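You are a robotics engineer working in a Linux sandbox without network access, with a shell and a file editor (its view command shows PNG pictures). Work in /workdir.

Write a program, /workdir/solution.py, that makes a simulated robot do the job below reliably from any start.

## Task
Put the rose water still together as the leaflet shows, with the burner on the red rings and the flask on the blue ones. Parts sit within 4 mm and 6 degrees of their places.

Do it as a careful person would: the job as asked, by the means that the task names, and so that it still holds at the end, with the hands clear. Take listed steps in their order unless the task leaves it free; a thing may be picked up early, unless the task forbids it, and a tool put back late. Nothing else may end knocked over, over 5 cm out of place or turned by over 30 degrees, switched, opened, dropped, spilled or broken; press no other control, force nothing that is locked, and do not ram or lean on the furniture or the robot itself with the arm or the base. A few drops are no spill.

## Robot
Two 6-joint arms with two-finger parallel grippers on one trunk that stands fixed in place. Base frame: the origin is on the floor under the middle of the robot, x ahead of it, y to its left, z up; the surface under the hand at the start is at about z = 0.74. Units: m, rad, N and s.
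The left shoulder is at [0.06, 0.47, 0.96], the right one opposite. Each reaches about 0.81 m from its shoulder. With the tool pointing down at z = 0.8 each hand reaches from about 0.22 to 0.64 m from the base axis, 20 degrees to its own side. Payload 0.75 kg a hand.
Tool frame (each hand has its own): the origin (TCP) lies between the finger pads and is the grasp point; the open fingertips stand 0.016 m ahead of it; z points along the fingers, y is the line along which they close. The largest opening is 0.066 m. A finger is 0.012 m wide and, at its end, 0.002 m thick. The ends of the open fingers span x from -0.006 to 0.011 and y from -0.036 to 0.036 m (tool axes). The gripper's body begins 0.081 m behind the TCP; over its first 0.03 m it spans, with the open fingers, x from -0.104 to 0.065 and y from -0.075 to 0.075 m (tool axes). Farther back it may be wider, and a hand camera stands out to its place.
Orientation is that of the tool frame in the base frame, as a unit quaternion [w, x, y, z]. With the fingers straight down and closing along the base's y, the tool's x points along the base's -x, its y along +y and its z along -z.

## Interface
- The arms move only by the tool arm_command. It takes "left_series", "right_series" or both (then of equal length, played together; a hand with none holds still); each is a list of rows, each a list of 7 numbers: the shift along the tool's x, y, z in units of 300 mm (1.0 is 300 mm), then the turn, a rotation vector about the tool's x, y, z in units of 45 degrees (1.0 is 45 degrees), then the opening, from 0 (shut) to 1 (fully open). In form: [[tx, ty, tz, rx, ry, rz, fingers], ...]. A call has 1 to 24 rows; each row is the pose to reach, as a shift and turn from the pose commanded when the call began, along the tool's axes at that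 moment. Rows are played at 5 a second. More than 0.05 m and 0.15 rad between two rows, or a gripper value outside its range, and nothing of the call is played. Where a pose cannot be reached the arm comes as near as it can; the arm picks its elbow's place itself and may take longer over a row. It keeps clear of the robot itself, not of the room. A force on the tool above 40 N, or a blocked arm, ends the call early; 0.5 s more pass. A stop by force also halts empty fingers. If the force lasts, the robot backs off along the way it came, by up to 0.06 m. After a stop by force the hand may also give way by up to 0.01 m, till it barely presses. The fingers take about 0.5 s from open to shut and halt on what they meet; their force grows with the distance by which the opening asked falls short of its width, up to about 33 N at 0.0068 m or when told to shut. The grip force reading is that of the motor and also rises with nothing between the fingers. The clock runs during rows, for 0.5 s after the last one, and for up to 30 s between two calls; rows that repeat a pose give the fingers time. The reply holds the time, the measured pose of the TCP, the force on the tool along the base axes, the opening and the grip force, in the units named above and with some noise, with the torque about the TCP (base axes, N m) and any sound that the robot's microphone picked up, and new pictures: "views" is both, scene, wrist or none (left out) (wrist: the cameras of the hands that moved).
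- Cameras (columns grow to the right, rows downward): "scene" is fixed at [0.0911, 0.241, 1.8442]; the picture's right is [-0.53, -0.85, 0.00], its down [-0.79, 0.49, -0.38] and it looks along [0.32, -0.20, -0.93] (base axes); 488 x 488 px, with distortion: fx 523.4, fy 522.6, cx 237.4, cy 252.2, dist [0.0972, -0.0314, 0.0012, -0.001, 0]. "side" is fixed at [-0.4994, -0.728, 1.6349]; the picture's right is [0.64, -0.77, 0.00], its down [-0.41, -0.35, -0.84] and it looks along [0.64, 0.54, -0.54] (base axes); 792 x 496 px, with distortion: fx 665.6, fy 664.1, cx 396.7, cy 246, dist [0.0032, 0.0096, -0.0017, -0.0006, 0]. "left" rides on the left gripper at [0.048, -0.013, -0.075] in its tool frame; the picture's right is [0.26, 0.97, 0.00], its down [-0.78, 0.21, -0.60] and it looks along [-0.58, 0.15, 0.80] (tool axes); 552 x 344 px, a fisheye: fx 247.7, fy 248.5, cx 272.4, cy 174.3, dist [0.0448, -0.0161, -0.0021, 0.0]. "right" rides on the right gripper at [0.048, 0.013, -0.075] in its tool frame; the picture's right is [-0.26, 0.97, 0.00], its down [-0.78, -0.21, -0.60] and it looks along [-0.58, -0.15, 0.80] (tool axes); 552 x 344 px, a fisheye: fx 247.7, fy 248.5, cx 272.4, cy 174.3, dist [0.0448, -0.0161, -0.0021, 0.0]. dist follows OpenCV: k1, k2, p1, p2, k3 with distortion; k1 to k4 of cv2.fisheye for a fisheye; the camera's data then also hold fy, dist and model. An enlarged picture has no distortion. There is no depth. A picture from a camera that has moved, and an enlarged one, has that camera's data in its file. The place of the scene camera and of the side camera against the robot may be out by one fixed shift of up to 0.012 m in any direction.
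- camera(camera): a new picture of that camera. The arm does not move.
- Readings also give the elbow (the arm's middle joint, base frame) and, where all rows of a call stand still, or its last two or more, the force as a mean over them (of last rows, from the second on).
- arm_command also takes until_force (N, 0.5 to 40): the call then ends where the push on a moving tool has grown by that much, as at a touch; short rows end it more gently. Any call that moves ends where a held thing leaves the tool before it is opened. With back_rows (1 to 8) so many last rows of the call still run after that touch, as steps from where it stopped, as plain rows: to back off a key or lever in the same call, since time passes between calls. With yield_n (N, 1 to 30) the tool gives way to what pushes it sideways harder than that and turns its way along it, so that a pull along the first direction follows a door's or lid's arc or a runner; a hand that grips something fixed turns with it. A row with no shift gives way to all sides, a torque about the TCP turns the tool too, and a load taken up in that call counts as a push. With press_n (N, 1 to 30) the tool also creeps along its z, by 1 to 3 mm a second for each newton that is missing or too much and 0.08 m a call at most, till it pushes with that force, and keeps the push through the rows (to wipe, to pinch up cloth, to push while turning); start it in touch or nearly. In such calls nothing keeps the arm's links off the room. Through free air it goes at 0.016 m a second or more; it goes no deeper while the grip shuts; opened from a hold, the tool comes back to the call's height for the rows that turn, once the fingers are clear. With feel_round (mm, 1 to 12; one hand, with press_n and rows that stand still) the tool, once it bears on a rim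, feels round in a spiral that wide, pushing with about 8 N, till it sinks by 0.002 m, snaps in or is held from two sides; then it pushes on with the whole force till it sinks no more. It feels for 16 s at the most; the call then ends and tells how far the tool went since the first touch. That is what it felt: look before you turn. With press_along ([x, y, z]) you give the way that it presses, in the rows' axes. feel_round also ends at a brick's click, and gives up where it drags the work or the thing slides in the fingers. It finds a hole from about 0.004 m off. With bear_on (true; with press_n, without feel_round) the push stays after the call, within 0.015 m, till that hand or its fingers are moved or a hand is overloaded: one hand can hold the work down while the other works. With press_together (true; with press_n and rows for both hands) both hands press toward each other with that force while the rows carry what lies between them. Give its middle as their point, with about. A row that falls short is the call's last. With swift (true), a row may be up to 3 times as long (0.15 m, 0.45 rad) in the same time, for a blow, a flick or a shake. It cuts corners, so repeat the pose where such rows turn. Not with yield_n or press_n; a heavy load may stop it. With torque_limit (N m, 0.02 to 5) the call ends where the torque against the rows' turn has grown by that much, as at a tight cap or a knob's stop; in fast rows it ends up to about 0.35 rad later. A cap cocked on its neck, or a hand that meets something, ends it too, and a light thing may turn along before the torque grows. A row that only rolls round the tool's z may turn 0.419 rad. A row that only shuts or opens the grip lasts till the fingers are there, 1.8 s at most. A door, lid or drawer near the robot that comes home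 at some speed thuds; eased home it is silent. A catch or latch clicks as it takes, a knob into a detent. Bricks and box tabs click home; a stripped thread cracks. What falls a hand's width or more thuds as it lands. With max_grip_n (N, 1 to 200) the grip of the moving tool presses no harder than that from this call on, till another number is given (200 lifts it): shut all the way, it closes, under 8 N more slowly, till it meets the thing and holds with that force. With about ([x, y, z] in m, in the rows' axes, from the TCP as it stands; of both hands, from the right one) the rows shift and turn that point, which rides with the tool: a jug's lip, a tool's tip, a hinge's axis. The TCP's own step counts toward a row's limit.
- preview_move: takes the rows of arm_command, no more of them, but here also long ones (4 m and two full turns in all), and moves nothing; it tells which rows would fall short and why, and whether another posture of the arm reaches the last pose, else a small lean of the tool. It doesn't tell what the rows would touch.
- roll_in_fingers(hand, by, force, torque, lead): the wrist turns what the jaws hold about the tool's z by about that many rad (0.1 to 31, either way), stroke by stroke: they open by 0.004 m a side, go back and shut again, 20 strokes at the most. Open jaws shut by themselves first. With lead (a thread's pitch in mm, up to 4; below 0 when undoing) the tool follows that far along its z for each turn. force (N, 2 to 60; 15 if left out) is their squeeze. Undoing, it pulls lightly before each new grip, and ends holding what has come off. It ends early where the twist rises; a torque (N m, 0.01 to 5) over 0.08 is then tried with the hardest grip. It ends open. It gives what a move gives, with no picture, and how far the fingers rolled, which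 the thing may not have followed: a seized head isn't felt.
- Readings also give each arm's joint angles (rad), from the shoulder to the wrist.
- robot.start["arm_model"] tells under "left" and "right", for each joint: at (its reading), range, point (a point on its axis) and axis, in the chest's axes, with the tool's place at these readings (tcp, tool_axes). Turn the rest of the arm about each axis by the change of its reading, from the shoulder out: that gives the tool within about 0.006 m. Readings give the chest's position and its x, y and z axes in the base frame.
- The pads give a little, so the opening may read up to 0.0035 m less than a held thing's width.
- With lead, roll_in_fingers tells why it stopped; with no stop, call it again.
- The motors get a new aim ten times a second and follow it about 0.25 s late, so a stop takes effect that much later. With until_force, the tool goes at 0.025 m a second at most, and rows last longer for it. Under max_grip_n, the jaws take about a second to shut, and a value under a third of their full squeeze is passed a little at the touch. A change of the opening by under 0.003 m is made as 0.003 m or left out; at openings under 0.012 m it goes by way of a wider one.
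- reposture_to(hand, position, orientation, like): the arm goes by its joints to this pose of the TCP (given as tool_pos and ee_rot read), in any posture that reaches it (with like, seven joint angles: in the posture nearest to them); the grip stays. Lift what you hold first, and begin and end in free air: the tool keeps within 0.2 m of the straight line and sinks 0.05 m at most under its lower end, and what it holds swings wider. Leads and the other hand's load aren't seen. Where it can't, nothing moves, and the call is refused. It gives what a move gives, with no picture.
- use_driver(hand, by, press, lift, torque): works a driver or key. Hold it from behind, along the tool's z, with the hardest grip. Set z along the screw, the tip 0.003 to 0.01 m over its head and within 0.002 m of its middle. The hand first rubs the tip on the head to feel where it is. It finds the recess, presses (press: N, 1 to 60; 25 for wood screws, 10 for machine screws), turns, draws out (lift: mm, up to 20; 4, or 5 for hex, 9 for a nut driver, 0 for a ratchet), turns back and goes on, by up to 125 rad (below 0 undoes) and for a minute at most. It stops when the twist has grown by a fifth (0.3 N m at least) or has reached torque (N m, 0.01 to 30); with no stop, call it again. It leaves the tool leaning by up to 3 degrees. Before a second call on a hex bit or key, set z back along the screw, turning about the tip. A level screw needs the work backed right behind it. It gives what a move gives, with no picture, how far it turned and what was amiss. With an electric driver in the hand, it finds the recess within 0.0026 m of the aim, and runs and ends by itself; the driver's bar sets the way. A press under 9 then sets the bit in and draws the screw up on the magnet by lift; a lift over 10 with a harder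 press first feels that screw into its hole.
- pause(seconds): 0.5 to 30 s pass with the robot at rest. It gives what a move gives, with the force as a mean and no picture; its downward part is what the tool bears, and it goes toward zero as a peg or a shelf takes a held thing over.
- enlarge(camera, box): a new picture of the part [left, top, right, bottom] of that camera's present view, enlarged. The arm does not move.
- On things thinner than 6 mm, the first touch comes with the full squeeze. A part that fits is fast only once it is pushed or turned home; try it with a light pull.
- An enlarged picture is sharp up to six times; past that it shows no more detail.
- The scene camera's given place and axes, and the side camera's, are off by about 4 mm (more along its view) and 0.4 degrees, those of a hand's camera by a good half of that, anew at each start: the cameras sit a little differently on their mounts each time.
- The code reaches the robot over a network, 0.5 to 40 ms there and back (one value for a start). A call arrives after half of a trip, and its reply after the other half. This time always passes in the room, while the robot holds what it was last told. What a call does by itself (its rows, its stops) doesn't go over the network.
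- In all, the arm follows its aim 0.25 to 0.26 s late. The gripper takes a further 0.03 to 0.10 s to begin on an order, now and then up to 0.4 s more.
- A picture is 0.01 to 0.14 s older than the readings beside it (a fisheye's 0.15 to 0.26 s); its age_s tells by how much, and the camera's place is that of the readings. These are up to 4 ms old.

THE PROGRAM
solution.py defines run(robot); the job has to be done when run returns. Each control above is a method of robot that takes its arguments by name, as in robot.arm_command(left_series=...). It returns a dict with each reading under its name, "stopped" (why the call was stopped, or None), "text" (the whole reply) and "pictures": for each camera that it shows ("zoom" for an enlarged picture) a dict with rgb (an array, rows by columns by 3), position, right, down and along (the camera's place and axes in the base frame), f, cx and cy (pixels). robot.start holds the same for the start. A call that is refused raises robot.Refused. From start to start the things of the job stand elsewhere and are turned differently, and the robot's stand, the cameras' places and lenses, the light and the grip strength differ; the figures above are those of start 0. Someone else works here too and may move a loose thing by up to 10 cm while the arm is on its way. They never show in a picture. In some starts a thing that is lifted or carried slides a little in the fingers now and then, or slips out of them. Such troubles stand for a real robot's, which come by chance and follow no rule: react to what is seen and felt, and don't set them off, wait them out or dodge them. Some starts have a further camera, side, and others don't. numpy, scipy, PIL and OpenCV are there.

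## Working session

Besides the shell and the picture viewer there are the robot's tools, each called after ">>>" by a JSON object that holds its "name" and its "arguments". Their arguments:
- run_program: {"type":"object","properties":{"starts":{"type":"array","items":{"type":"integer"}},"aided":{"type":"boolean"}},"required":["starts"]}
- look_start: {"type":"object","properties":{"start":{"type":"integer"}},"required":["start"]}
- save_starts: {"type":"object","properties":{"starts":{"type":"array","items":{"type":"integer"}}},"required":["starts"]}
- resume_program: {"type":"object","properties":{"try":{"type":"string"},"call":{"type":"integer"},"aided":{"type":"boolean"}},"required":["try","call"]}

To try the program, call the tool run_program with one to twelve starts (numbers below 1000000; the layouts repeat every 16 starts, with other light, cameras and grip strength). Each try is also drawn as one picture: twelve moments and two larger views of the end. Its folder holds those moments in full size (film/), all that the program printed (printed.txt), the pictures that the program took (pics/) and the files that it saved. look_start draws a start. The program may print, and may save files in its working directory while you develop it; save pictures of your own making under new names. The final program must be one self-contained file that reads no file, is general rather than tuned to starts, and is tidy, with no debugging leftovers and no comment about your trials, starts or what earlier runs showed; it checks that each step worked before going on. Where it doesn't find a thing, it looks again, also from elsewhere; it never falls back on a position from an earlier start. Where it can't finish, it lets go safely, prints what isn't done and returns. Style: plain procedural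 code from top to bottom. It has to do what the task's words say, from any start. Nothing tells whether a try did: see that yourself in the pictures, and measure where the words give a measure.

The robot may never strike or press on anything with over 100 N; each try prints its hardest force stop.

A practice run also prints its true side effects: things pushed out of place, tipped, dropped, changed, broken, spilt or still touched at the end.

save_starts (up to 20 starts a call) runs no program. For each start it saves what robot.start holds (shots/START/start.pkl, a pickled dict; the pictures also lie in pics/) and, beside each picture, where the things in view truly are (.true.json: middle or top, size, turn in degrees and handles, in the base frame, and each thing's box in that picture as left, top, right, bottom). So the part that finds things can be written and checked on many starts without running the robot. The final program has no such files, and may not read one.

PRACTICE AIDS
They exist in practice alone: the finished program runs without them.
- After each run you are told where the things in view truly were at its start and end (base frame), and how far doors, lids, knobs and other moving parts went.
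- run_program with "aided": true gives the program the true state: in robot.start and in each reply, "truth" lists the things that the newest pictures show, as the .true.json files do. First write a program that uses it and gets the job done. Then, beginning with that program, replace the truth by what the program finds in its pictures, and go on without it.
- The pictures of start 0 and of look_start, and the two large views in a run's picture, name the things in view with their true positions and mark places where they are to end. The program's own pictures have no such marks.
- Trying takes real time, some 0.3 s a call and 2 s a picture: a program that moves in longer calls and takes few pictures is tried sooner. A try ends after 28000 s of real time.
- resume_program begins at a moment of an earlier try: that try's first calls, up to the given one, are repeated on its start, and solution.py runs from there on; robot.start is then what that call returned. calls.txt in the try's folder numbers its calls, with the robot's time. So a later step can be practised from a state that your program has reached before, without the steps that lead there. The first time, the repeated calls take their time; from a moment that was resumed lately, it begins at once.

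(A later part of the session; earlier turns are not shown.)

```bash
cd /workdir && cat src/45_look.py src/50_survey.py
```

```text
# ---------------------------------------------------------------- looking

GOOD_MATCH = 0.42
# Spreads (shift, turn) to allow a thing in turn when it is looked at again.
AT_REST = [(0.7 * MM, 0.6 * DEG), (4 * MM, 6 * DEG)]
ROUGHLY = [(3 * MM, 6 * DEG), (7 * MM, 13 * DEG)]
IN_HAND = np.array([(1, 0.3, 1, 10, 25, 10), (4, 0.7, 4, 50, 150, 50), (7, 1, 7, 80, 300, 80)]) / 1000


def close_up(robot, world, camera, point, radius):
    """A list with the enlarged view of a ball in the room; empty if the camera cannot see it."""
    lens = world["lenses"][camera]
    local = apply(inverse(where(world, camera + " eye")), point)
    centre, size = project(lens, local), np.array(lens["rgb"].shape[1::-1])
    half = int(np.clip(lens["f"] * radius / norm(local), 36, size.min() / 2))
    if local[2] < 0.02 or np.any(np.abs(centre - size / 2) > size / 2 + half / 2):
        return []
    x, y = (int(value) for value in np.clip(centre, half, size - half))
    reply = robot.enlarge(camera=camera, box=[x - half, y - half, x + half, y + half])
    return [take_view(world, camera, reply["pictures"]["zoom"])]


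def in_sight(world, view, name):
    """Whether half or more of a thing should show in a view."""
    return richness(name, match_of(world, [view], [name])[1]) > 0.8


def look_around(robot, world, hand):
    """Calibrates an arm by all that its camera sees, and notes loose parts that have gone."""
    views = [take_view(world, hand, robot.camera(camera=hand)["pictures"][hand])]
    eye = where(world, hand + " eye")[:3, 3]
    names = [name for name in things(world, "leaflet") if norm(middle(world, name) - eye) < 0.6]
    trial = snapshot(world)
    fit(trial, views, names)
    matches = {name: match_of(trial, views, [name])[0] for name in names}
    if sum(match > GOOD_MATCH for match in matches.values()) > 1:
        fit(world, views, [name for name in names if matches[name] > GOOD_MATCH])
        for name in names:
            if (name in STEPS and not seated(world, name) and matches[name] < 0.25
                    and norm(middle(world, name) - eye) < 0.3 and in_sight(world, views[0], name)
                    and not examine(robot, world, name, [hand])):
                world["lost"].add(name)


def confirm(world, views, name, spreads, beside=(), pivot=None, guesses=()):
    """Fits a thing: as it is, with freer cameras, with wider spreads, and from further guesses.

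    Gives how well it matches in the first view; if it is not seen there, all stays as it was.
    """
    best, score = None, 0
    tries = [(world["pose"][name], spread) for spread in (spreads[0], *spreads)]
    for attempt, (guess, spread) in enumerate(tries + [(t, spreads[0]) for t in guesses]):
        trial = snapshot(world)
        trial["pose"][name] = guess
        loosen(trial, name, spread, pivot)
        for frame in [*beside, *[world["parent"][view["eye"]] for view in views]]:
            if attempt == 1 and frame in HANDS:
                loosen(trial, frame, (3 * MM, 0.014))
            elif attempt and (frame in STEPS or frame in HANDS):
                loosen(trial, frame, (1.5 * MM, 0.007))
        fit(trial, views, [name, *beside])
        if match_of(trial, views[:1], [name])[0] < GOOD_MATCH:
            continue
        matches, amounts = np.array([match_of(trial, [view], [thing])
                                     for thing in (name, *beside) for view in views]).T
        weights = np.sqrt(amounts) * np.where(np.arange(len(amounts)) < len(views), 3, 1)
        if np.average(matches, weights=weights) > score:
            best, score = trial, np.average(matches, weights=weights) + (0 if attempt else 0.02)
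        if matches[amounts > 25].min(initial=1) > 0.55 and not guesses:
            break
    if not best:
        return 0
    world.update(best)
    return match_of(world, views[:1], [name])[0]


def neighbours(world, name, count=3):
    """The nearest things, which help to place a camera."""
    skin = apply(where(world, name), SHAPES[name]["skin"])
    gaps = {thing: clearance(world, skin, 0, [thing], 0.1) for thing in things(world, name, "leaflet", *SOCKETS)}
    return [thing for thing in sorted(gaps, key=gaps.get)[:count] if gaps[thing] < 0.1]


def note_ground(world, name):
    """Tells the filter that a loose part touches the ground, if it is seen to be that near it."""
    t, cov, slot = where(world, name), world["cov"], world["slot"][name]
    corners = apply(t, SHAPES[name]["hull"])
    heights = corners[:, 2] - ground(world, corners)
    if abs(heights.min()) < 5 * MM:
        low = heights < heights.min() + 2 * MM
        rates = np.r_[UP, np.cross(corners[low].mean(axis=0) - t[:3, 3], UP)]
        gain = cov[:, slot] @ rates / (rates @ cov[np.ix_(slot, slot)] @ rates + (1.5 * MM) ** 2)
        correct(world, dict(world["pose"]), -gain * (heights.min() + 0.3 * MM))
        world["cov"] = cov - np.outer(gain, rates @ cov[slot])


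def sight(robot, world, name, cameras, spreads, pivot=None, guesses=()):
    """Takes close views of a thing and fits it, together with its neighbours."""
    point, radius = middle(world, name) - 0.01 * UP, SHAPES[name]["radius"] + 0.025
    views = [view for camera in cameras for view in close_up(robot, world, camera, point, radius)]
    views.sort(key=lambda view: match_of(world, [view], [name])[1] < 12)
    beside = neighbours(world, name)
    for thing in beside:
        loosen(world, thing, (0.4 * MM, 0.4 * MM, 0.2 * MM, 0.003, 0.003, 0.003))
    match = confirm(world, views, name, spreads, beside, pivot, guesses)
    if match and name in STEPS and not world["parent"][name]:
        note_ground(world, name)
    return match


def check_still(robot, world, name, hand):
    """Sights a thing that should not have moved with both hands' cameras, if need be twice."""
    if not any(sight(robot, world, name, [first, other(first)], AT_REST) for first in (hand, other(hand))):
        lose(world, name)


def examine(robot, world, name, cameras):
    """Sights a thing whose pose is only roughly known: it may lie flatter, or be turned."""
    t, centre, guesses = world["pose"][name], SHAPES[name]["middle"], []
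    if name in STEPS:
        tilts = np.abs(lying_tilts(name))
        tilt = tilts[np.abs(tilts - angle_between(t[:3, 2], UP)).argmin()]
        flat = swing(t[:3, 2], about(2, heading(t[:3, 2])) @ about(1, tilt) @ UP)
        spins = about(2, np.arange(0, {"coil": 360, "tripod": 120}.get(name, 1), 30) * DEG)
        guesses = list(pose(apply(t, centre), np.vstack([flat @ t[:3, :3] @ spins, t[:3, :3] @ spins[1:]]))
                       @ pose(-centre))
    return sight(robot, world, name, cameras, ROUGHLY, guesses=guesses)


def watch_place(hand):
    return np.array([0.34, 0.37 * np.sign(SHOULDER[hand][1]), 1.0])


def watch(robot, world, hand):
    """Has an idle hand look at the base from its own side."""
    place = watch_place(hand)
    if norm(where(world, hand)[:3, 3] - place) > 0.05:
        target = middle(world, "base") if "base" in world["pose"] else [0.47, 0, TABLE]
        travel(robot, world, hand, pointing(place, heading(target - place), 33 * DEG), WIDEST)
        look_around(robot, world, hand)


# ---------------------------------------------------------------- finding things

AREA = np.array([(0.15, -0.66), (1.1, 0.64)])
GRAIN = 0.8 * MM
BORDER = 110


def top_view(robot, world, camera):
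    """A camera's enlarged pictures of the table, joined into one view straight down."""
    eye, lens = where(world, camera + " eye"), world["lenses"][camera]
    down = pose(eye[:3, 3], about(0, np.pi))
    set_frame(world, camera + " top eye", inverse(eye) @ down, parent=camera + " eye")
    xs, ys = np.arange(*AREA[:, 0], GRAIN), np.arange(*AREA[::-1, 1], -GRAIN)
    to_eye = inverse(eye)[:3] @ [[GRAIN, 0, xs[0]], [0, -GRAIN, ys[0]], [0, 0, TABLE], [0, 0, 1]]
    spots = np.mgrid[50:len(xs) - 50:20, 50:len(ys) - 50:20, 1:2].reshape(3, -1).T @ to_eye.T
    pixels, size = project(lens, spots[spots[:, 2] > 0.7 * norm(spots)]), lens["rgb"].shape[1::-1]
    pixels = pixels[np.all((pixels > 0) & (pixels < size), axis=1)]
    first, total = pixels.min(axis=0), np.zeros((len(ys), len(xs), 4), np.float32)
    for cell in np.unique((pixels - first) // 132, axis=0):
        x, y = (int(value) for value in np.clip(first + cell * 132 - 10, 0, np.subtract(size, 152)))
        tile = robot.enlarge(camera=camera, box=[x, y, x + 152, y + 152])["pictures"]["zoom"]
        to_tile = [[tile["f"], 0, tile["cx"] - 0.5], [0, tile.get("fy", tile["f"]), tile["cy"] - 0.5], UP]
        fade = np.outer(*map(np.bartlett, tile["rgb"].shape[:2]))[..., None]
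        total += cv2.warpPerspective(np.float32(np.dstack([tile["rgb"] * fade, fade])), to_tile @ to_eye,
                                     (len(xs), len(ys)), flags=cv2.INTER_LINEAR | cv2.WARP_INVERSE_MAP)
    return view_of({"rgb": np.uint8(total[..., :3] / (total[..., 3:] + 1e-9)),
                    "f": (eye[2, 3] - TABLE) / GRAIN, "cx": (eye[0, 3] - xs[0]) / GRAIN + 0.5,
                    "cy": (ys[0] - eye[1, 3]) / GRAIN + 0.5}, camera + " top")


# Colours as log(red / green), log(blue / green) and log(green), each less that of the boards'
# mats, and how widely each of the three varies over a thing.
COPPER, STEEL = (0.56, -0.46, -0.55, 0.16, 0.14, 0.55), (0.09, -0.06, 0.4, 0.07, 0.08, 0.35)
COLOURS = {
    "base": (0.08, -0.05, 0.24, 0.04, 0.04, 0.25), "stove": (0.09, -0.03, -0.9, 0.06, 0.06, 0.35),
    "tripod": (0.09, -0.03, -0.45, 0.06, 0.06, 0.4), "boiler": COPPER, "bucket": COPPER,
    "dome": COPPER, "pipe": COPPER, "coil": COPPER, "column": (0.26, -0.72, -0.45, 0.09, 0.2, 0.4),
    "burner": (0.28, -0.86, -0.2, 0.08, 0.16, 0.4), "basket": (0.45, 0.05, -0.4, 0.35, 0.16, 0.4),
    "flask": (-0.38, 0.53, -0.3, 0.13, 0.13, 0.4), "funnel": STEEL, "thermometer": STEEL,
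    "wick": STEEL,
}
# Scores from which a find is taken as sure, and as worth a closer look.
SURE, LIKELY = 0.63, 0.42


def pixels_of(world, view, points):
    return project(view, apply(inverse(where(world, view["eye"])), points))


def point_at(world, view, pixels, height):
    eye = where(world, view["eye"])
    rays = (pixels + 0.5 - [view["cx"], view["cy"]]) @ eye[:3, :2].T + view["f"] * eye[:3, 2]
    return eye[:3, 3] + rays * (height - eye[2, 3]) / rays[..., 2:]


def sampled(image, pixels):
    return cv2.remap(image, np.float32(pixels[None]), None, cv2.INTER_LINEAR)[0]


def ground(world, points):
    """The height of the table, a board or the base under each point."""
    heights = np.full(len(points), TABLE)
    for name, size in (*[(board, (140, 150, 10)) for board in SOCKETS], ("base", (128, 62, 16))):
        if name in world["pose"]:
            local = apply(inverse(where(world, name)), points)
            heights[np.all(np.abs(local[:, :2]) < np.multiply(size[:2], MM), axis=1)] += size[2] * MM
    return heights


def hover(world, name, t):
    """How far a part at the pose t would be above the ground."""
    corners = apply(t, SHAPES[name]["hull"])
    return np.min(corners[:, 2] - ground(world, corners))


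def weight_height(name, tilts):
    """How high a part's weight is over a flat top, for these turns about its x axis."""
    corners = SHAPES[name]["hull"] - SHAPES[name]["skin"].mean(axis=0) * UP
    return -np.min(about(0, tilts)[:, 2] @ corners.T, axis=1)


@functools.cache
def resting_tilts(name, margin):
    """The turns about its x axis in which a part lies on a flat top, even if rocked by margin degrees."""
    tilts = np.arange(-179, 181) * DEG
    heights = weight_height(name, tilts)
    hollow = np.all([np.roll(heights, side * step) < np.roll(heights, side * (step + 1))
                     for step in range(margin) for side in (-1, 1)], axis=0)
    return tilts[hollow & (np.abs(np.cos(tilts)) < 0.5 if name == "pipe" else tilts >= 0)]


def lying_tilts(name):
    """The tilts in which a part may be found: upright, or in any way that it can lie."""
    return np.array([0] + [tilt for tilt in resting_tilts(name, 3) if abs(tilt) > 40 * DEG])


def oddness(name, rotations):
    """How unlikely it is to find a thing turned like this."""
    tilts = angle_between(rotations[..., :3, 2], UP)
    askew = np.abs(tilts[..., None] - lying_tilts(name)).min(axis=-1)
    return 0.15 * askew + 0.015 * tilts ** 2


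@functools.cache
def likely_turns(name, propped):
    """The rotations in which to look for a thing: as it lies flat, or propped on a board's edge."""
    if name not in STEPS:
        return about(2, np.arange(*((0, 360, 3) if name == "base" else (-116, -63, 1))) * DEG)
    step = np.clip(6 * MM / SHAPES[name]["radius"], 4 * DEG, 14 * DEG)
    slants = np.arange(step, 29 * DEG, step) if propped and name != "pipe" else np.zeros(0)
    turns = []
    for tilt in np.add.outer(lying_tilts(name), np.r_[0, slants, -slants]).ravel():
        sweep = 2 * np.pi * (1 if name == "pipe" else np.sin(tilt) + 1e-6)
        count = max(0, int(np.ceil(sweep / step)))
        turns += list(about(2, np.linspace(0, 2 * np.pi, count, endpoint=False)) @ about(0, tilt))
    return np.array(turns)


def read_colours(world, view):
    """Gives a top view its hues at half size, and how common each of them is on the table."""
    logs = np.log(np.float32(cv2.pyrDown(view["rgb"])) + 10)
    mat = np.mgrid[-120:121:10, -120:121:10, 10:11].reshape(3, -1).T * MM
    mats = np.vstack([sampled(logs, pixels_of(world, view, apply(where(world, board), mat)) / 2)
                      for board in SOCKETS])
    mats = mats[mats[:, 1] > np.percentile(mats[:, 1], 90) - 0.6]
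    hues = (logs - np.median(mats, axis=0)) @ np.float32([[1, 0, 0], [-1, -1, 1], [0, 1, 0]])
    spots = point_at(world, view, 2 * np.indices(hues.shape[1::-1]).T, TABLE)
    if "edge" not in world:
        rows = np.abs(spots[:, 0, 1]) < 0.45
        wood = cv2.erode(np.uint8(hues[rows] @ [0.5, 1, 0] < -0.08), np.ones((9, 5)))
        world["edge"] = spots[rows][0, int(np.median(wood.argmax(axis=1))) - 2, 0]
    on_table = (np.abs(spots[..., 0] - world["edge"] - 0.28) < 0.29) & (np.abs(spots[..., 1]) < SIDEWAYS)
    on_table &= cv2.erode(logs[..., 1], np.ones((7, 7))) > np.log(10.5)
    patches = cv2.connectedComponents(np.uint8((hues[..., 0] > 0.25) & (hues[..., 1] > 0.06)))[1]
    cloth = np.uint8((patches > 0) & (np.bincount(patches.ravel())[patches] > 1300))
    on_table &= cv2.distanceTransform(1 - cloth, cv2.DIST_L2, 3) > 13
    bins = np.int32(np.clip(hues / [0.06, 0.06, 0.2] + 24, 0, 47)) @ [48 * 48, 48, 1]
    common = np.bincount(bins[on_table], minlength=48 ** 3)[bins] / on_table.sum() / (0.06 * 0.06 * 0.2)
    view.update(hues=hues, spots=spots, common=np.float32(common), open=on_table)


def colour_odds(view, name):
    """How likely each pixel that is still unexplained shows the thing."""
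    mean, spread = np.float32(COLOURS[name]).reshape(2, 3)
    density = np.exp(-0.5 * norm((view["hues"] - mean) / spread) ** 2) / (16 * spread.prod())
    return view["open"] * density / (density + view["common"] + 0.006 / spread.prod())


def covered(world, view, name):
    """A window of a top view at half size, and the pixels in it that a thing covers."""
    t = where(world, name)
    pixels = pixels_of(world, view, apply(t, SHAPES[name]["hull"]))[:, ::-1] / 2
    low = np.clip(pixels.min(axis=0) - 8, 0, np.subtract(view["open"].shape, 2))
    window = tuple(map(slice, np.int32(low), np.int32(np.maximum(pixels.max(axis=0) + 8, low + 2))))
    spots = apply(inverse(t), view["spots"][window].reshape(-1, 3))
    hidden = hides(SHAPES[name], spots, apply(inverse(t), where(world, view["eye"])[:3, 3]))
    return window, hidden.reshape(view["open"][window].shape)


def explain(world, view, name):
    """Takes the pixels of a known thing, or the edges of a flat one, out of the search."""
    window, inside = covered(world, view, name)
    marks = np.zeros(view["open"].shape, np.uint8)
    marks[window] = inside
    if name == "base" or name in SOCKETS:
        marks = cv2.morphologyEx(marks, cv2.MORPH_GRADIENT, np.ones((3, 3)))
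        for line in outlines(world, [view], [name]):
            strokes = line["pixels"][:, None] + line["normals"][:, None, ::-1] * [[2, -2], [-2, 2]]
            cv2.polylines(marks, np.int32(strokes / 2 + 0.5), False, 1)
    view["open"] &= cv2.dilate(marks, np.ones((3, 3))) == 0


@functools.cache
def sketch(name, eye):
    """A hundred short strokes along a thing's edges as seen from an eye, and the amount of edge."""
    points, tangents, weights = edges(SHAPES[name], np.array(eye))
    i = evenly(weights, 100)
    return np.vstack([points[i], points[i] + MM * tangents[i]]), weights.sum()


def richness(name, amount):
    """A match counts for more, the more of a thing's edges it takes in."""
    return (amount / sketch(name, (0.3, 0.3, 1))[1]) ** 0.3


def scan(world, view, name, evidence, pixel, reach, rotations):
    """Slides a thing's outlines over the evidence round a pixel; the best score and pose of each."""
    shape, eye = SHAPES[name], where(world, view["eye"])
    half, found = int(reach / GRAIN / 2), []
    windows = np.lib.stride_tricks.sliding_window_view(evidence, (2 * half + 1,) * 2, axis=(1, 2))
    to_eye = eye[:3, 3] - point_at(world, view, pixel, TABLE)
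    if name in STEPS and name != "pipe":
        rotations = rotations @ about(2, heading(to_eye @ rotations))
    heights = TABLE + 5 * MM * (name in STEPS) - np.min(
        rotations[:, 2] @ (shape["hull"] - shape["middle"]).T, axis=1, keepdims=True)
    seen_as = inverse(eye) @ pose(point_at(world, view, pixel, heights), rotations) @ pose(-shape["middle"])
    for rotation, t in zip(rotations, seen_as):
        strokes, amount = sketch(name, tuple(np.round(to_eye @ rotation * 20) / 20))
        here, ahead = project(view, apply(t, strokes)).reshape(2, -1, 2)
        slopes = np.round(heading(ahead - here) * 8 / np.pi + 4).astype(int) % 8
        corners = np.round(here / 2).astype(int) + BORDER - half
        scores = windows[(slopes, *np.clip(corners, 0, np.subtract(windows.shape[1:3], 1)).T)].mean(axis=0)
        found.append((2 * scores.max() * richness(name, amount), *divmod(scores.argmax(), len(scores))))
    found = np.array(found)
    places = point_at(world, view, pixel + 2 * (found[:, 1:] - half), heights)
    return zip(found[:, 0] - oddness(name, rotations), pose(places, rotations))


def best_of(name, found, count, per_place):
    """The poses with the best scores that differ from each other."""
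    chosen, axis = [], 0 if name in ("base", "pipe", *FIXTURES) else 2
    for _, guess in sorted(found, key=lambda item: -item[0]):
        near = [t for t in chosen if norm(t[:3, 3] - guess[:3, 3]) < 0.7 * SHAPES[name]["radius"]]
        if len(near) < per_place and all(t[:3, axis] @ guess[:3, axis] < 0.98 for t in near):
            chosen.append(guess)
        if len(chosen) == count:
            break
    return chosen


def refine(world, view, name, guess, odds):
    """Fits a thing from a guess at its middle and rotation; gives a score and its pose."""
    trial, t = snapshot(world), guess @ pose(-SHAPES[name]["middle"])
    trial["cov"] *= 0
    ray = where(world, view["eye"])[:3, 3] - guess[:3, 3]
    for _ in range(2):
        if name in STEPS:
            set_frame(trial, name, shifted(t, -hover(world, name, t) * ray / ray[2]),
                      np.array([2, 2, 1, 100, 100, 100]) / 1000)
        else:
            set_frame(trial, name, t, ROUGHLY[0])
        fit(trial, [view], [name])
        t = where(trial, name)
    score, amount = match_of(trial, [view], [name])
    score *= richness(name, amount)
    if name in STEPS and amount:
        window, inside = covered(trial, view, name)
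        around = cv2.distanceTransform(np.uint8(~inside), cv2.DIST_L2, 3)
        tint, spill = (odds[window][some].sum() / max(1, some.sum())
                       for some in (inside, (around > 1) & (around < 6)))
        clash = -clearance(world, apply(t, SHAPES[name]["skin"]), 0, things(world, name, *SOCKETS), -3 * MM) - 3 * MM
        pixels = outline(trial, view, name)["pixels"]
        score *= min(1, 0.5 + sampled(np.float32(view["open"]), pixels / 2).mean())
        score += 0.4 * (tint - spill) - oddness(name, t) - 20 * clash
    elif name == "base":
        rings = SHAPES[name]["creases"][SHAPES[name]["creases"][:, 2] > 18 * MM, :3]
        hues = sampled(view["hues"], pixels_of(world, view, apply(t, rings)) / 2)
        score += min(0, np.mean((hues[:, 1] - hues[:, 0]) * np.sign(rings[:, 0])) - 0.1)
    return score, t


def detect(world, view, name):
    """Looks for a thing all over a top view; gives the best score and pose."""
    radius, evidence, odds = SHAPES[name]["radius"], edge_maps(view, 1), None
    if name in FIXTURES:
        before, *way, reach = FIXTURES[name]
        places = [np.r_[where(world, before)[:2, 3] + way, TABLE + SHAPES[name]["middle"][2]]]
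    else:
        reach, places, odds = 0.012 + 0.7 * radius, [], colour_odds(view, name)
        evidence = evidence * np.float32(0.3 * view["open"] + 0.7 * cv2.dilate(odds, np.ones((5, 5))))[..., None]
        size = (int(min(radius, 0.05) / GRAIN) | 1,) * 2
        blobs = np.sqrt(np.abs(cv2.blur(np.maximum(evidence, 0) ** 2, size))).sum(axis=2)
        for _ in range(16):
            at = cv2.minMaxLoc(blobs)[3]
            places.append(view["spots"][at[::-1]])
            cv2.circle(blobs, at, int(0.6 * reach / GRAIN), 0, -1)
    if radius > 0.03:
        evidence = (evidence + cv2.blur(cv2.dilate(evidence, np.ones((3, 3))), (3, 3))) / 2
    evidence = np.pad(evidence.T.copy(), ((0, 0), (BORDER, BORDER), (BORDER, BORDER)))
    for propped in (False, True):
        found = [item for pixel in pixels_of(world, view, np.array(places))
                 for item in scan(world, view, name, evidence, pixel, reach, likely_turns(name, propped))]
        reach, places = 0.015, [t[:3, 3] for t in best_of(name, found, 3, 1)]
    found = [refine(world, view, name, guess, odds)
             for guess in best_of(name, found, 8 if name in STEPS else 2, 5)]
    if name in ("coil", "tripod"):
        spins = about(2, np.arange(1, 8) * np.pi / 4 / WAYS_ROUND.get(name, 1))
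        found += [refine(world, view, name, t @ pose(SHAPES[name]["middle"], spin), odds)
                  for t in best_of(name, found, 2, 2) for spin in spins]
    return max(found, key=lambda item: item[0])


def check_table(world, view):
    """Places the scene camera anew by the known things, and notes those that it no longer sees."""
    loosen(world, "scene eye", (5 * MM, 0.3 * DEG))
    fit(world, [view], things(world, *world["lost"]))
    for name in things(world, *FIXTURES, *world["lost"]):
        if (not riders(world, name) and in_sight(world, view, name)
                and not confirm(snapshot(world), [view], name, AT_REST)):
            world["lost"].add(name)
    for name in world["lost"].intersection(things(world)):
        if not seated(world, name) and not riders(world, name):
            del world["pose"][name], world["parent"][name]


def search_table(world, view, scores):
    """Looks for the lost things in a top view, and enters each where it has scored best so far."""
    for name in FIXTURES:
        if name in world["lost"]:
            set_frame(world, name, detect(world, view, name)[1], (3 * MM, 2 * DEG))
            world["lost"].remove(name)
    read_colours(world, view)
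    for name in world["pose"]:
        if name in SHAPES and name not in world["lost"]:
            explain(world, view, name)
    for name in [name for name in COLOURS if name in world["lost"]]:
        score, t = detect(world, view, name)
        if score > (SURE + 0.08 if seated(world, name) else scores.get(name, LIKELY)):
            if seated(world, name):
                world["lost"].update([STEPS[name][0], *riders(world, name)])
            set_frame(world, name, t, (3 * MM, 3 * DEG))
            explain(world, view, name)
            scores[name] = score
            if score > SURE or name == "base":
                world["lost"].remove(name)


def search_seats(robot, world):
    """Looks for each lost part in its seat, where that is ready for it."""
    for name, (host, *_) in STEPS.items():
        if name in world["lost"] and (host == "base" or seated(world, host)):
            before = [world[key].get(name) for key in ("pose", "parent")]
            set_frame(world, name, shifted(seat_of(world, name), 2 * MM * UP))
            centre = SHAPES[name]["middle"]
            cocked = [where(world, name) @ pose(centre, about(2, yaw) @ about(0, tilt)) @ pose(-centre)
                      for yaw in np.arange(8) * 45 * DEG for tilt in (25 * DEG, 50 * DEG)]
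            if (any(examine(robot, world, name, hands) > 0.52 for hands in (HANDS, HANDS[::-1]))
                    or world["tried"][name] and sight(robot, world, name, HANDS, ROUGHLY[1:], None, cocked) > 0.58):
                world["lost"].remove(name)
                note_seat(world, name)
            elif before[0] is None:
                del world["pose"][name], world["parent"][name]
            else:
                set_frame(world, name, before[0], (2 * MM, 2 * DEG), before[1])


def survey(robot, world):
    """Finds all things: from above, and those still in doubt also with the hands' cameras."""
    for hand in HANDS:
        park(robot, world, hand)
    view, scores = top_view(robot, world, "scene"), {}
    if things(world):
        check_table(world, view)
    search_table(world, view, scores)
    world.update(surveys=world["surveys"] + 1, thud=False)
    for hand in HANDS:
        watch(robot, world, hand)
    if "base" in world["pose"]:
        search_seats(robot, world)
    for hand in HANDS[::-1]:
        if world["lost"]:
            side, out = np.sign(SHOULDER[hand][1]), (0.35, 0.27, 0.15)[world["surveys"] % 3]
            travel(robot, world, hand, pointing((world["edge"] + 0.11, side * out, 1.1), -0.3 * side, 0))
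            look_around(robot, world, hand)
            search_table(world, top_view(robot, world, hand), scores)
            watch(robot, world, hand)
    world["lost"].difference_update(things(world))
```

```bash
cd /workdir && cat src/60_plan.py src/22_job.py src/27_world.py
```

```text
# ---------------------------------------------------------------- choosing a grip

STANDOFF = 0.04
LIFT = 0.03
EXTRA_MOVE = 3
STEADY = 7
SHOVE, SHOVE_OPENING = 0.04, 8 * MM
# The base turns about a point this many times as far from its middle as the ring that is pulled.
TRAIL = 3.5
# How far from its shoulder each hand works easily over the rings that it serves.
EASY_REACH = [("left", RED, 0.65), ("right", BLUE, 0.66), ("right", RED, 0.695)]


@functools.cache
def grips_of(name):
    """All ways to hold a thing: tool poses in its frame, with the facts about each."""
    found = []
    spins = np.arange(24) * 15 * DEG
    for kind, (*sizes, penalty) in enumerate(GRIPS[name]):
        height, radius, width, slack, depth = np.array(sizes) * MM
        axes = GRIP_AXES[name][kind] if name in GRIP_AXES else np.eye(4)
        pad = np.array([3 * MM, 0, 0.016 - depth])
        shut, wide = hand_balls(width + (6 if radius else 3) * MM), hand_balls(width + slack)
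        balls = np.vstack([shut] + [wide - [0, 0, way, -MM] for way in (0, 0.01, 0.025)])
        for step in range(48):
            tools = (axes @ pose(rotation=about(2, spins))
                     @ pose((0, radius, height), about(1, -step * 7.5 * DEG)) @ pose(-pad))
            sides = [tools] + [tools @ pose((0, -2 * radius, 0))] * bool(radius)
            for side, tools in enumerate(sides):
                points = apply(tools, balls[:, :3]).reshape(-1, 3)
                gaps = distance(SHAPES[name], points).reshape(len(spins), -1) - balls[:, 3]
                for i in np.flatnonzero(gaps.min(axis=1) > -0.3 * MM):
                    family = ((2 * kind + side) * 48 + step) * 24 + i % (24 // WAYS_ROUND.get(name, 24))
                    found.append((tools[i], pad, width, width + slack, penalty, family))
    facts = ("tool", "pad", "width", "opening", "penalty", "family")
    return dict(zip(facts, map(np.array, zip(*found))))


def awkwardness(world, hand, tools, opening, names, rise, daring=False):
    """A cost for working at each tool pose, from where the hand backs off or rises; inf: no way.

    Plans keep a little reach and room in reserve, which a daring hand uses up.
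    """
    q = reach(world, hand, np.stack([tools, backed(tools, STANDOFF / 2), backed(tools, STANDOFF),
                                     shifted(tools, rise * UP)]))
    room, gap = leeway(q).min(axis=0) + 0.06 * daring, np.full(len(tools), 0.025)
    for postures in q:
        fine = (room > 0) & (gap > MM)
        if fine.any():
            gaps = arm_gap(world, hand, postures[fine], opening, names)
            gap[fine] = np.minimum(gap[fine], gaps + 2 * MM * daring)
    lean = angle_between(-tools[:, 2, :3], about(1, 12 * DEG) @ UP)
    cost = (0.15 / (np.abs(room) + 0.04) + 0.006 / (np.abs(gap) + MM) + 2 * lean ** 2
            + 0.25 * np.abs(q[0, :, 3]) + 0.1 * np.abs(q[0, :, 5]))
    return np.where((room > 0) & (gap > MM), cost, np.inf)


def obstacles(world, hand, name):
    """What a hand has to keep clear of at a thing; that takes in the other hand if it holds it."""
    holder = hand_parts(world, other(hand)) if held_by(world, other(hand)) == name else []
    return [thing for thing in things(world) + holder if thing != name]


def grip_costs(world, name, t, rise, now=False):
    """The costs (hands by grips) of holding a thing at the pose t, now or later."""
    grips = grips_of(name)
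    costs = np.tile(grips["penalty"] / 2, (2, 1))
    for row, hand in zip(costs, HANDS):
        names = obstacles(world, hand, name) if now else things(world, name)
        for opening in np.unique(grips["opening"]):
            some = grips["opening"] == opening
            row[some] += awkwardness(world, hand, t @ grips["tool"][some], opening, names, rise)
    return costs


def by_family(name, costs):
    """For each grip, the least cost among those that differ from it only by the part's symmetry."""
    families = grips_of(name)["family"]
    least = np.full(families.max() + 1, np.inf)
    np.minimum.at(least, families, costs)
    return least[families]


def place_of(name):
    """Where a part belongs, in the frame of the base."""
    if name == "base":
        return np.zeros(3)
    host, x, z = STEPS[name][:3]
    return place_of(host) + np.array([x, 0, z]) * MM


def seat_of(world, name):
    """The pose in which a part sits on what is there now, drawn a little toward its true place."""
    host, x, z = STEPS[name][:3]
    base = where(world, "base")
    if name == "pipe":
        tall, low = (apply(where(world, part), SHAPES[part]["hull"][:, 2].max() * UP)
                     for part in ("dome", "coil"))
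        height = where(world, "dome")[2, 3] + z * MM
        return pose([*(tall + low)[:2] / 2, height], about(2, heading(low - tall)))
    tight = STEPS[name][4] * MM * UP
    point = apply(where(world, host), np.array([x, 0, z]) * MM + tight) - tight
    pull = (apply(base, place_of(name)) - point) * [1, 1, 0]
    return pose(point + unit(pull) * min(norm(pull), 0.4 * MM), about(2, heading(base[:3, 0])))


def note_seat(world, name):
    """Takes a part as seated if it is seen to sit true, and else as loose; tells which."""
    t, seat, centre = where(world, name), seat_of(world, name), SHAPES[name]["middle"]
    miss = apply(t, centre) - apply(seat, centre)
    true = norm(miss) < 3.8 * MM and miss[2] < 3 * MM and angle_between(t[:3, 2], UP) < 4.5 * DEG
    if true != seated(world, name):
        attach(world, name, STEPS[name][0] if true else None, (0.5 * MM, 0.5 * DEG))
    return true


def free_spots(world, name):
    """The roomiest level places for a part on the left, in the middle and on the right."""
    radius = SHAPES[name]["radius"]
    spots = np.mgrid[0.08:0.32:0.01, -0.4:0.45:0.01, 0:1].reshape(3, -1).T + [world["edge"], 0, 0]
    heights = np.array([ground(world, spots + about(2, angle) @ [radius, 0, 0])
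                        for angle in np.arange(12) * 30 * DEG])
    spots[:, 2] = heights[0]
    spots = spots[(np.ptp(heights, axis=0) == 0) & (heights[0] < TABLE + 0.012)]
    skins = np.vstack([apply(where(world, thing), SHAPES[thing]["skin"]) for thing in things(world, name)])
    room = KDTree(skins[skins[:, 2] > TABLE + 0.012, :2]).query(spots[:, :2])[0] - radius
    spots, room = spots[room > 5 * MM], np.minimum(room[room > 5 * MM], 0.05)
    if not len(spots):
        raise Trouble(f"there is no room for the {name}")
    return spots[np.unique([np.argmax(room - 0.15 * norm(spots[:, :2] - [world["edge"] + 0.19, y]))
                            for y in (-0.25, 0, 0.3)])]


def resting_poses(world, name, tilts):
    """Poses with these tilts in which a part could be put down for a while."""
    poses = [pose(spot, about(2, yaw) @ about(0, tilt)) @ pose(-SHAPES[name]["middle"])
             for spot in free_spots(world, name) for tilt in tilts
             for yaw in np.arange(12 if name == "pipe" or np.sin(tilt) > 0.1 else 1) * 30 * DEG]
    return np.array([shifted(t, -hover(world, name, t) * UP) for t in poses])


def shakiness(name, poses):
    """How far (rad) a part in these poses is from one in which it rests firmly."""
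    tilts = angle_between(poses[:, :3, 2], UP)
    return np.abs(tilts[:, None] - np.abs(resting_tilts(name, 2 * STEADY))).min(axis=1)


def taking_costs(world, name, rise):
    """The costs (hands by grips) of taking a thing where it is; ways tried before cost more."""
    t = where(world, name)
    costs = grip_costs(world, name, t, rise, now=True)
    costs[[held_by(world, hand) is not None for hand in HANDS]] = np.inf
    for rotation in world["tried"][name]:
        alike = np.sum((t @ grips_of(name)["tool"])[:, :3, :3] * rotation, axis=(1, 2)) - 3
        costs += np.exp(5 * alike)
    return costs


def leaving_costs(world, name, t, rise):
    return np.array([by_family(name, row) for row in grip_costs(world, name, t, rise)])


def cheapest(name, costs):
    """The hand and the grip with the least of the costs (hands by grips)."""
    if not np.isfinite(costs.min()):
        raise Trouble(f"there is no way to take the {name}")
    hand, i = np.unravel_index(costs.argmin(), costs.shape)
    return HANDS[hand], {key: column[i] for key, column in grips_of(name).items()}


def plan_handover(world, name, here, there):
    """The hand, grip and pose in which to hold a part out for the other hand to take it."""
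    offers = [pose((world["edge"] + 0.13, y, z), about(2, yaw)) @ pose(-SHAPES[name]["middle"])
              for y, z in ((-0.14, 0.9), (0, 1.05), (0.14, 0.9)) for yaw in np.arange(12) * 30 * DEG]
    holding = np.array([grip_costs(world, name, t, LIFT) for t in offers])
    giving, taking = here + holding, (holding + there)[:, ::-1]
    hopes, grips = giving + taking.min(axis=2, keepdims=True), grips_of(name)
    balls = hand_balls(grips["opening"].max())
    balls = np.vstack([balls, balls - [0, 0, STANDOFF, 0]])
    centres, costs = apply(grips["tool"], balls[:, :3]), np.full(hopes.shape, np.inf)
    for i, hand, k in np.transpose(np.unravel_index(np.argsort(hopes, axis=None)[:400], hopes.shape)):
        if hopes[i, hand, k] >= costs.min():
            break
        some = np.argsort(taking[i, hand])[:60]
        gaps = norm(centres[some, :, None] - centres[k]) - balls[:, 3:] - balls[:, 3]
        apart = gaps.min(axis=(1, 2)) > 0.012
        costs[i, hand, k] = giving[i, hand, k] + taking[i, hand, some[apart]].min(initial=np.inf)
    best = costs.min(axis=(1, 2)).argmin()
    return *cheapest(name, costs[best]), offers[best]


def plan_shove(world, name):
    """The hand, its start (as a grip) and the shift that best push a part to where it can be taken."""
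    t, others, balls = where(world, name), things(world, name), hand_balls(SHOVE_OPENING)
    skin, lengths = apply(t, SHAPES[name]["skin"]), np.linspace(-0.01, SHOVE, 8)
    run_up = np.arange(-SHAPES[name]["radius"] - 0.04, 0.04, 3 * MM)
    best, least = None, np.inf
    for yaw in np.arange(12) * 30 * DEG:
        direction = about(2, yaw)[:, 0]
        swept = np.vstack([skin + length * direction + 3 * MM * UP for length in lengths[3:]])
        if clearance(world, swept, 0, others) < 0 or direction[0] < 0.5 and swept[:, 0].min() < world["edge"] + 0.06:
            continue
        after = min(grip_costs(world, name, shifted(t, SHOVE * direction), LIFT).min(), 3 * EXTRA_MOVE)
        after += 20 * norm(middle(world, name) + SHOVE * direction - [world["edge"] + 0.15, 0, TABLE])
        for hand, tilt, roll, height in itertools.product(HANDS, (0, 20, 40), range(4), (4 * MM, 12 * MM)):
            tip = np.r_[skin[:, :2].mean(axis=0), skin[:, 2].min() + height]
            azimuth = heading(tip - SHOULDER[hand])
            tools = (pointing(tip + np.outer(run_up, direction), azimuth, tilt * DEG)
                     @ pose(-0.016 * UP, about(2, azimuth - yaw + roll * 90 * DEG)))
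            touching = clearance(world, apply(tools, balls[:, :3]), balls[:, 3], [name]) < -MM
            way = shifted(tools[touching.argmax()], np.outer(lengths, direction))
            cost = after + roll % 2 + awkwardness(world, hand, way, SHOVE_OPENING, others, 0).max() / 2
            if touching.any() and cost < least:
                grip = {"tool": inverse(t) @ way[0], "opening": SHOVE_OPENING}
                best, least = (hand, grip, np.ptp(lengths) * direction), cost
    if not best:
        world["lost"].add(name)
        raise Trouble(f"there is no way to take the {name}")
    return best


def plan_move(world, name, aside):
    """The kind of a part's next move (seat, rest, offer or shove), with its hand, grip and goal.

    Where no grip serves well at both ends, the part is put down once or twice on the way to its
    seat, or else passed from hand to hand.  Where it cannot be gripped, it is pushed first.
    """
    here = taking_costs(world, name, LIFT)
    if np.isinf(here.min()) and name in things(world):
        return "shove", *plan_shove(world, name)
    there = np.inf if aside else leaving_costs(world, name, seat_of(world, name), STEPS[name][3] * MM + 0.015)
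    if (here + there).min() < 2 * EXTRA_MOVE:
        return "seat", *cheapest(name, here + there), None
    rests = resting_poses(world, name, resting_tilts(name, STEADY))
    tolls = EXTRA_MOVE + 2 * shakiness(name, rests)
    resting = np.array([leaving_costs(world, name, t, LIFT) for t in rests])
    if aside:
        onward = tolls + angle_between(rests[:, :3, 2], UP)
    else:
        onward = tolls + (resting + there).min(axis=(1, 2))
        further = (resting + onward[:, None, None]).min(axis=0)
        onward = tolls + (resting + np.minimum(there, further)).min(axis=(1, 2))
    options = np.array([here + there, *(here + resting + onward[:, None, None])])
    if np.isinf(options.min()) and np.isfinite(here.min() + np.min(there)):
        return "offer", *plan_handover(world, name, here, there)
    best = options.min(axis=(1, 2)).argmin()
    return "rest" if best else "seat", *cheapest(name, options[best]), (rests, onward)


def in_the_way(world, name):
    """A later part that has to be put aside before this one can be seated, if there is one."""
    skin = apply(seat_of(world, name), SHAPES[name]["skin"])
    sweep = np.vstack([skin + rise * MM * UP for rise in range(0, STEPS[name][3] + 60, 15)])
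    later = [part for part in list(STEPS)[list(STEPS).index(name) + 1:] if part in world["pose"]]
    found = [part for part in later if clearance(world, sweep, 0, [part]) < 4 * MM]
    piled = [part for part in later if set(lineage(world, part)) & {name, *found}]
    return piled[-1] if piled else None


def overreach(world, t):
    """By how much the rings of a base at the pose t are beyond the easy reach of the hands."""
    return sum(max(0, norm((apply(t, [x * MM, 0, 0]) - where(world, f"{hand} link 0")[:3, 3])[:2]) - most)
               for hand, x, most in EASY_REACH)


def plan_drag(world):
    """The hand, grip and way (poses) that best slide the base into reach; None if it is fine.

    The base is pulled by a ring, along the line in which the fingers close, and trails behind it.
    """
    base, skin, others = where(world, "base"), SHAPES["base"]["skin"], things(world, "base")
    if overreach(world, base) < 0.025:
        return None
    grips, costs = grips_of("base"), taking_costs(world, "base", LIFT)
    lengths = np.arange(25) * 5 * MM
    margins = np.minimum(0.3 * lengths - 2 * MM, 0.016)
    best, least = None, overreach(world, base) - 0.005
    for axes, (_, _, width, *_) in zip(GRIP_AXES["base"], GRIPS["base"]):
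        for direction in about(2, np.arange(24) * 15 * DEG)[:, :, 0]:
            square = np.abs((base @ grips["tool"])[:, :3, 1] @ direction) > 0.97
            fitting = np.where(square & (grips["width"] == width * MM), costs, np.inf)
            if np.isinf(fitting.min()):
                continue
            hand, grip = cheapest("base", fitting)
            way = [base]
            for ring in (base @ axes)[:3, 3] + np.outer(lengths[1:], direction):
                trail = (ring - apply(way[-1], -TRAIL * axes[:3, 3])) * axes[0, 3]
                way.append(pose(ring, about(2, heading(trail))) @ inverse(axes))
            way = np.array(way)
            points = apply(way, skin)
            gaps = np.minimum(clearance(world, points, 0, others), points[..., 0].min(axis=1) - world["edge"])
            effort = awkwardness(world, hand, way @ grip["tool"], grip["opening"], others, 0)
            sideways = abs(np.cross(unit(ring - SHOULDER[hand]), direction)[2])
            for i in np.flatnonzero(np.cumprod((gaps > margins) & np.isfinite(effort))):
                cost = (overreach(world, way[i]) + (0.1 + 0.15 * sideways) * lengths[i]
                        + 0.0015 * (fitting.min() + effort[i]))
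                if cost < least:
                    best, least = (hand, grip, way[:i + 1]), cost
    return best


# ---------------------------------------------------------------- the job (millimetres)

# The leaflet's steps: the part, what it sits on, its place there (x, z), how far above that place
# it is clear of everything, and how far above it the tight fit begins.
STEPS = {
    "burner": ("base", RED, 16, 5, 5),
    "wick": ("burner", 0, 22, 12, 12),
    "stove": ("base", RED, 16, 54, 5),
    "boiler": ("stove", 0, 58.5, 8, 8),
    "column": ("boiler", 0, 55.3, 9, 9),
    "basket": ("column", 0, 11.7, 41, 41),
    "dome": ("column", 0, 44.2, 22, 9),
    "flask": ("base", BLUE, 16, 5, 5),
    "funnel": ("flask", 0, 38, 12, 12),
    "tripod": ("base", BLUE, 16, 73, 5),
    "bucket": ("tripod", 0, 83.3, 7, 7),
    "coil": ("bucket", 0, -8, 78, 16),
    "pipe": ("dome", -RED, 12, 9, 9),
    "thermometer": ("pipe", RED, 69.5, 16, 16),
}
# How many ways round a part may sit; those not named are round.
WAYS_ROUND = {"tripod": 3, "pipe": 1, "base": 1}

# Where each thing can be held: height on its axis, distance from the axis (0: across the part,
# else by its wall), width, how much wider to open, how far the fingertips reach past that place,
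# and a penalty.
GRIPS = {
    "burner": [(15, 0, 48, 14, 6, 0), (32, 0, 20, 14, 3.5, 2)],
    "wick": [(21, 0, 14, 14, 4, 0), (6, 0, 12, 14, 4, 2), (20, 0, 14, 9, 2.5, 3)],
    "stove": [(56, 40.7, 3, 14, 9, 0), (10, 40.7, 3, 14, 9, 1), (61, 40.7, 3, 9, 4, 3), (5, 40.7, 3, 9, 4, 3)],
    "boiler": [(59, 0, 56, 10, 6, 0), (59, 26.8, 3, 14, 6, 3)],
    "column": [(41, 0, 56, 10, 8, 0), (28, 0, 56, 10, 8, 0.5), (44, 26.7, 3, 14, 8, 3)],
    "basket": [(48, 0, 13, 14, 5, 0), (16, 0, 48, 14, 7, 1)],
    "dome": [(52, 0, 17, 14, 6, 0), (17, 0, 59, 7, 6, 3)],
    "flask": [(24, 0, 40, 14, 7, 0), (46, 0, 18, 14, 5, 0.3), (22, 0, 40, 9, 4, 3)],
    "funnel": [(30, 0, 38, 14, 4, 0), (6, 0, 10, 14, 4, 2), (30, 0, 38, 9, 3, 3)],
    "tripod": [(86, 37, 12, 14, 5, 0), (2.5, 40.2, 6, 14, 4, 2)],
    "bucket": [(60, 36, 3, 14, 9, 0), (64, 36, 3, 9, 4, 3), (2, 0, 56, 9, 2, 3)],
    "coil": [(94, 0, 16, 14, 7, 0), (5, 0, 7.5, 14, 6, 2)],
    "pipe": [(0, 0, 10, 14, 6, 0), (-18, 0, 10, 14, 6, 0.5), (18, 0, 10, 14, 6, 1),
             (-18, 0, 10, 9, 2.5, 3), (12, 0, 10, 9, 2.5, 3), (78, 0, 13, 10, 3.5, 4), (30, 0, 10, 10, 3, 5)],
    "thermometer": [(22, 0, 30, 14, 4.5, 0), (22, 0, 30, 8, 2.5, 3)],
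    "base": [(21, 0, 55, 11, 1, 0), (21, 0, 48, 14, 1, 0)],
}
# The base is held by one of its inner rings, the pipe across its long stretch or one of its ends.
ENDS = [pose((RED * MM, 0, 0)), pose((BLUE * MM, 0, 0))]
GRIP_AXES = {"base": ENDS, "pipe": [pose((4 * MM, 0, 69.6 * MM), about(1, 104 * DEG))] * 5 + ENDS}

# The things that the job does not move: from what, in which way (m) and how far round to look for each.
FIXTURES = {"boiler board": (None, 0.48, 0.33, 0.17), "cooler board": ("boiler board", 0, -0.6, 0.12),
            "leaflet": ("boiler board", 0.3, -0.3, 0.11)}


class Trouble(Exception):
    """A step did not go as planned."""


# ---------------------------------------------------------------- what is known of the room
# world["pose"][name] is a frame's pose in world["parent"][name] (None: the room).
# world["cov"] is the joint covariance of all frames, six numbers (shift, turn) for each.
# The room's frame is the robot's base as the scene camera first sees it.  A seated part's parent
# is what it sits on, and a held part's parent is the hand.
# The arms' links are frames too, so every picture from a hand also calibrates its arm.

LINK_SPREADS = np.array([(12, 11, 2, 3, 3, 16), (0.5, 0, 0, 0, 11, 0), (0, 0, 0.5, 0, 11, 0),
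                         (0, 0, 0.5, 0, 0, 38), (0, 0, 0, 0, 38, 0), (0, 0, 0.5, 2, 2, 38),
                         (0.7, 0.7, 0.7, 3.5, 3.5, 3.5)]) / 1000


def set_frame(world, name, t, spread=(0, 0), parent=None):
    """Enters a frame anew; spread is (shift, turn), or six standard deviations."""
    if name not in world["slot"]:
        world["slot"][name] = len(world["cov"]) + np.arange(6)
        world["cov"] = np.pad(world["cov"], (0, 6))
    slot = world["slot"][name]
    world["pose"][name], world["parent"][name] = t, parent
    world["cov"][slot, :] = world["cov"][:, slot] = 0
    loosen(world, name, spread)


def loosen(world, name, spread, pivot=None):
    """Allows that a frame has shifted, and turned about a pivot (a thing: about its middle)."""
    t, ways = world["pose"][name], np.diag(np.repeat(spread, 6 // len(spread)).astype(float))
    if name == "base" or name in FIXTURES:
        ways *= [1, 1, 0, 0, 0, 0.3]
    if name in STEPS and not len(SHAPES[name]["rods"]):
        ways[3:, 3:] -= np.outer(ways[3:, 3:] @ t[:3, 2], t[:3, 2])
    if name in STEPS:
        pivot = apply(t, SHAPES[name]["middle"]) if pivot is None else pivot
        ways[3:, :3] = np.cross(ways[3:, 3:], t[:3, 3] - pivot)
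    world["cov"][np.ix_(world["slot"][name], world["slot"][name])] += ways.T @ ways


def lineage(world, name):
    return [name] + lineage(world, world["parent"][name]) if name else []


def where(world, name):
    return where(world, world["parent"][name]) @ world["pose"][name] if name else np.eye(4)


def middle(world, name):
    return apply(where(world, name), SHAPES[name]["middle"])


def attach(world, name, parent, spread):
    set_frame(world, name, inverse(where(world, parent)) @ where(world, name), spread, parent)


def snapshot(world):
    return {key: world[key].copy() for key in ("pose", "parent", "slot", "cov")}


def things(world, *without):
    """The names of what is known to stand on the table."""
    return [name for name in world["pose"] if name in SHAPES and name not in without
            and not lineage(world, name)[-1].startswith(HANDS)]


def held_by(world, hand):
    return next((name for name in STEPS if world["parent"].get(name) == hand), None)


def seated(world, name):
    return name in STEPS and world["parent"].get(name) == STEPS[name][0]


def riders(world, name):
    """The parts that sit on a thing, or on one another on it."""
    return [part for part in STEPS if seated(world, part) and name in lineage(world, part)[1:]]


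def lose(world, name):
    world["lost"].add(name)
    raise Trouble(f"the {name} is not seen where it should be")


def other(hand):
    return HANDS[hand == "left"]


def link_names(hand):
    return [f"{hand} link {j}" for j in range(6)] + [hand]


def arm_at(world, hand, q):
    """Where the links and the tool truly are at these joint readings."""
    return chain([world["pose"][name] for name in link_names(hand)], q - world[hand]["q"])


def reach(world, hand, t):
    """The joint readings at which the tool truly is at these poses."""
    back = SHOULDER[hand] - world["pose"][f"{hand} link 0"][:3, 3]
    q = goal = joints_for(hand, shifted(t, back))
    for _ in range(3):
        q = q + wrap(goal - joints_for(hand, shifted(arm_at(world, hand, q)[6], back)))
    return np.where(goal[..., 2:3] > JOINT_LOW[2] - 0.1, q, goal)


def leeway(q):
    """How far (rad) the joints stay inside their easy range."""
    return np.minimum(q - JOINT_LOW, JOINT_HIGH - q).min(axis=-1)


def read_joints(reply, hand):
    """The joint readings, sharpened by the tool's position, which has more digits."""
    q = np.delete(reply[f"{hand}_joint angles"], 2) * SENSE[hand]
    links = chain([pose(place) for place in link_places(hand)], q)
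    rates = jacobian(links, links[6][:3, 3])[:3]
    miss = reply[f"{hand}_tool_pos"] - links[6][:3, 3]
    return q + np.linalg.solve(rates.T @ rates + 0.04 * np.eye(6), rates.T @ miss)


def turn_arm(world, hand, q):
    """Turns the arm's frames to new joint readings; what was local to the old posture fades."""
    arm = world[hand]
    for name, axis, change in zip(link_names(hand), JOINT_AXES, q - arm["q"]):
        world["pose"][name] = world["pose"][name] @ pose(rotation=about(axis, change))
    kept, slot, home = np.exp(-norm(q - arm["q"])), world["slot"][hand], pose(HAND_LENGTH * UP)
    world["pose"][hand] = nudged(home, kept * difference(world["pose"][hand], home))
    world["cov"][slot, :] *= kept
    world["cov"][:, slot] *= kept
    loosen(world, hand, LINK_SPREADS[6] * np.sqrt(1 - kept ** 2))
    arm["q"] = q


def take_reading(world, hand, reply):
    turn_arm(world, hand, read_joints(reply, hand))
    width = world[hand]["width"] = reply[f"{hand}_gripper_width"]
    for side in (-1, 1):
        set_frame(world, f"{hand} finger {side}", pose((0, side * width / 2, 0)), parent=hand)


def take_view(world, camera, picture):
    """A hand camera's picture comes with a fresh reading of its arm."""
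    if camera in HANDS:
        tool = camera_pose(picture) @ inverse(world[camera]["mount"])
        turn_arm(world, camera, joints_for(camera, tool))
        loosen(world, camera, (0.15 * MM, 0.001))
    return view_of(picture, camera)


def new_world(start):
    """The robot and its cameras; each hand's camera is placed by the fingers that it sees."""
    world = {"pose": {}, "parent": {}, "slot": {}, "cov": np.zeros((0, 0)),
             "lenses": start["pictures"], "lost": {*FIXTURES, "base", *STEPS},
             "tried": collections.defaultdict(list), "surveys": 0, "thud": False}
    set_frame(world, "scene eye", camera_pose(start["pictures"]["scene"]))
    for hand in HANDS:
        q, names = read_joints(start, hand), link_names(hand)
        world[hand] = {"q": np.zeros(6), "aim": q, "opening": WIDEST}
        for name, place, spread, parent in zip(names, link_places(hand), LINK_SPREADS, [None] + names):
            set_frame(world, name, pose(place), spread, parent)
        take_reading(world, hand, start)
        world[hand]["mount"] = inverse(where(world, hand)) @ camera_pose(start["pictures"][hand])
        set_frame(world, hand + " eye", world[hand]["mount"], (2.5 * MM, 0.15 * DEG), hand)
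        fit(world, [view_of(start["pictures"][hand], hand)], [hand + " finger -1", hand + " finger 1"])
        loosen(world, hand + " eye", (0.3 * MM, 0))
    return world
```

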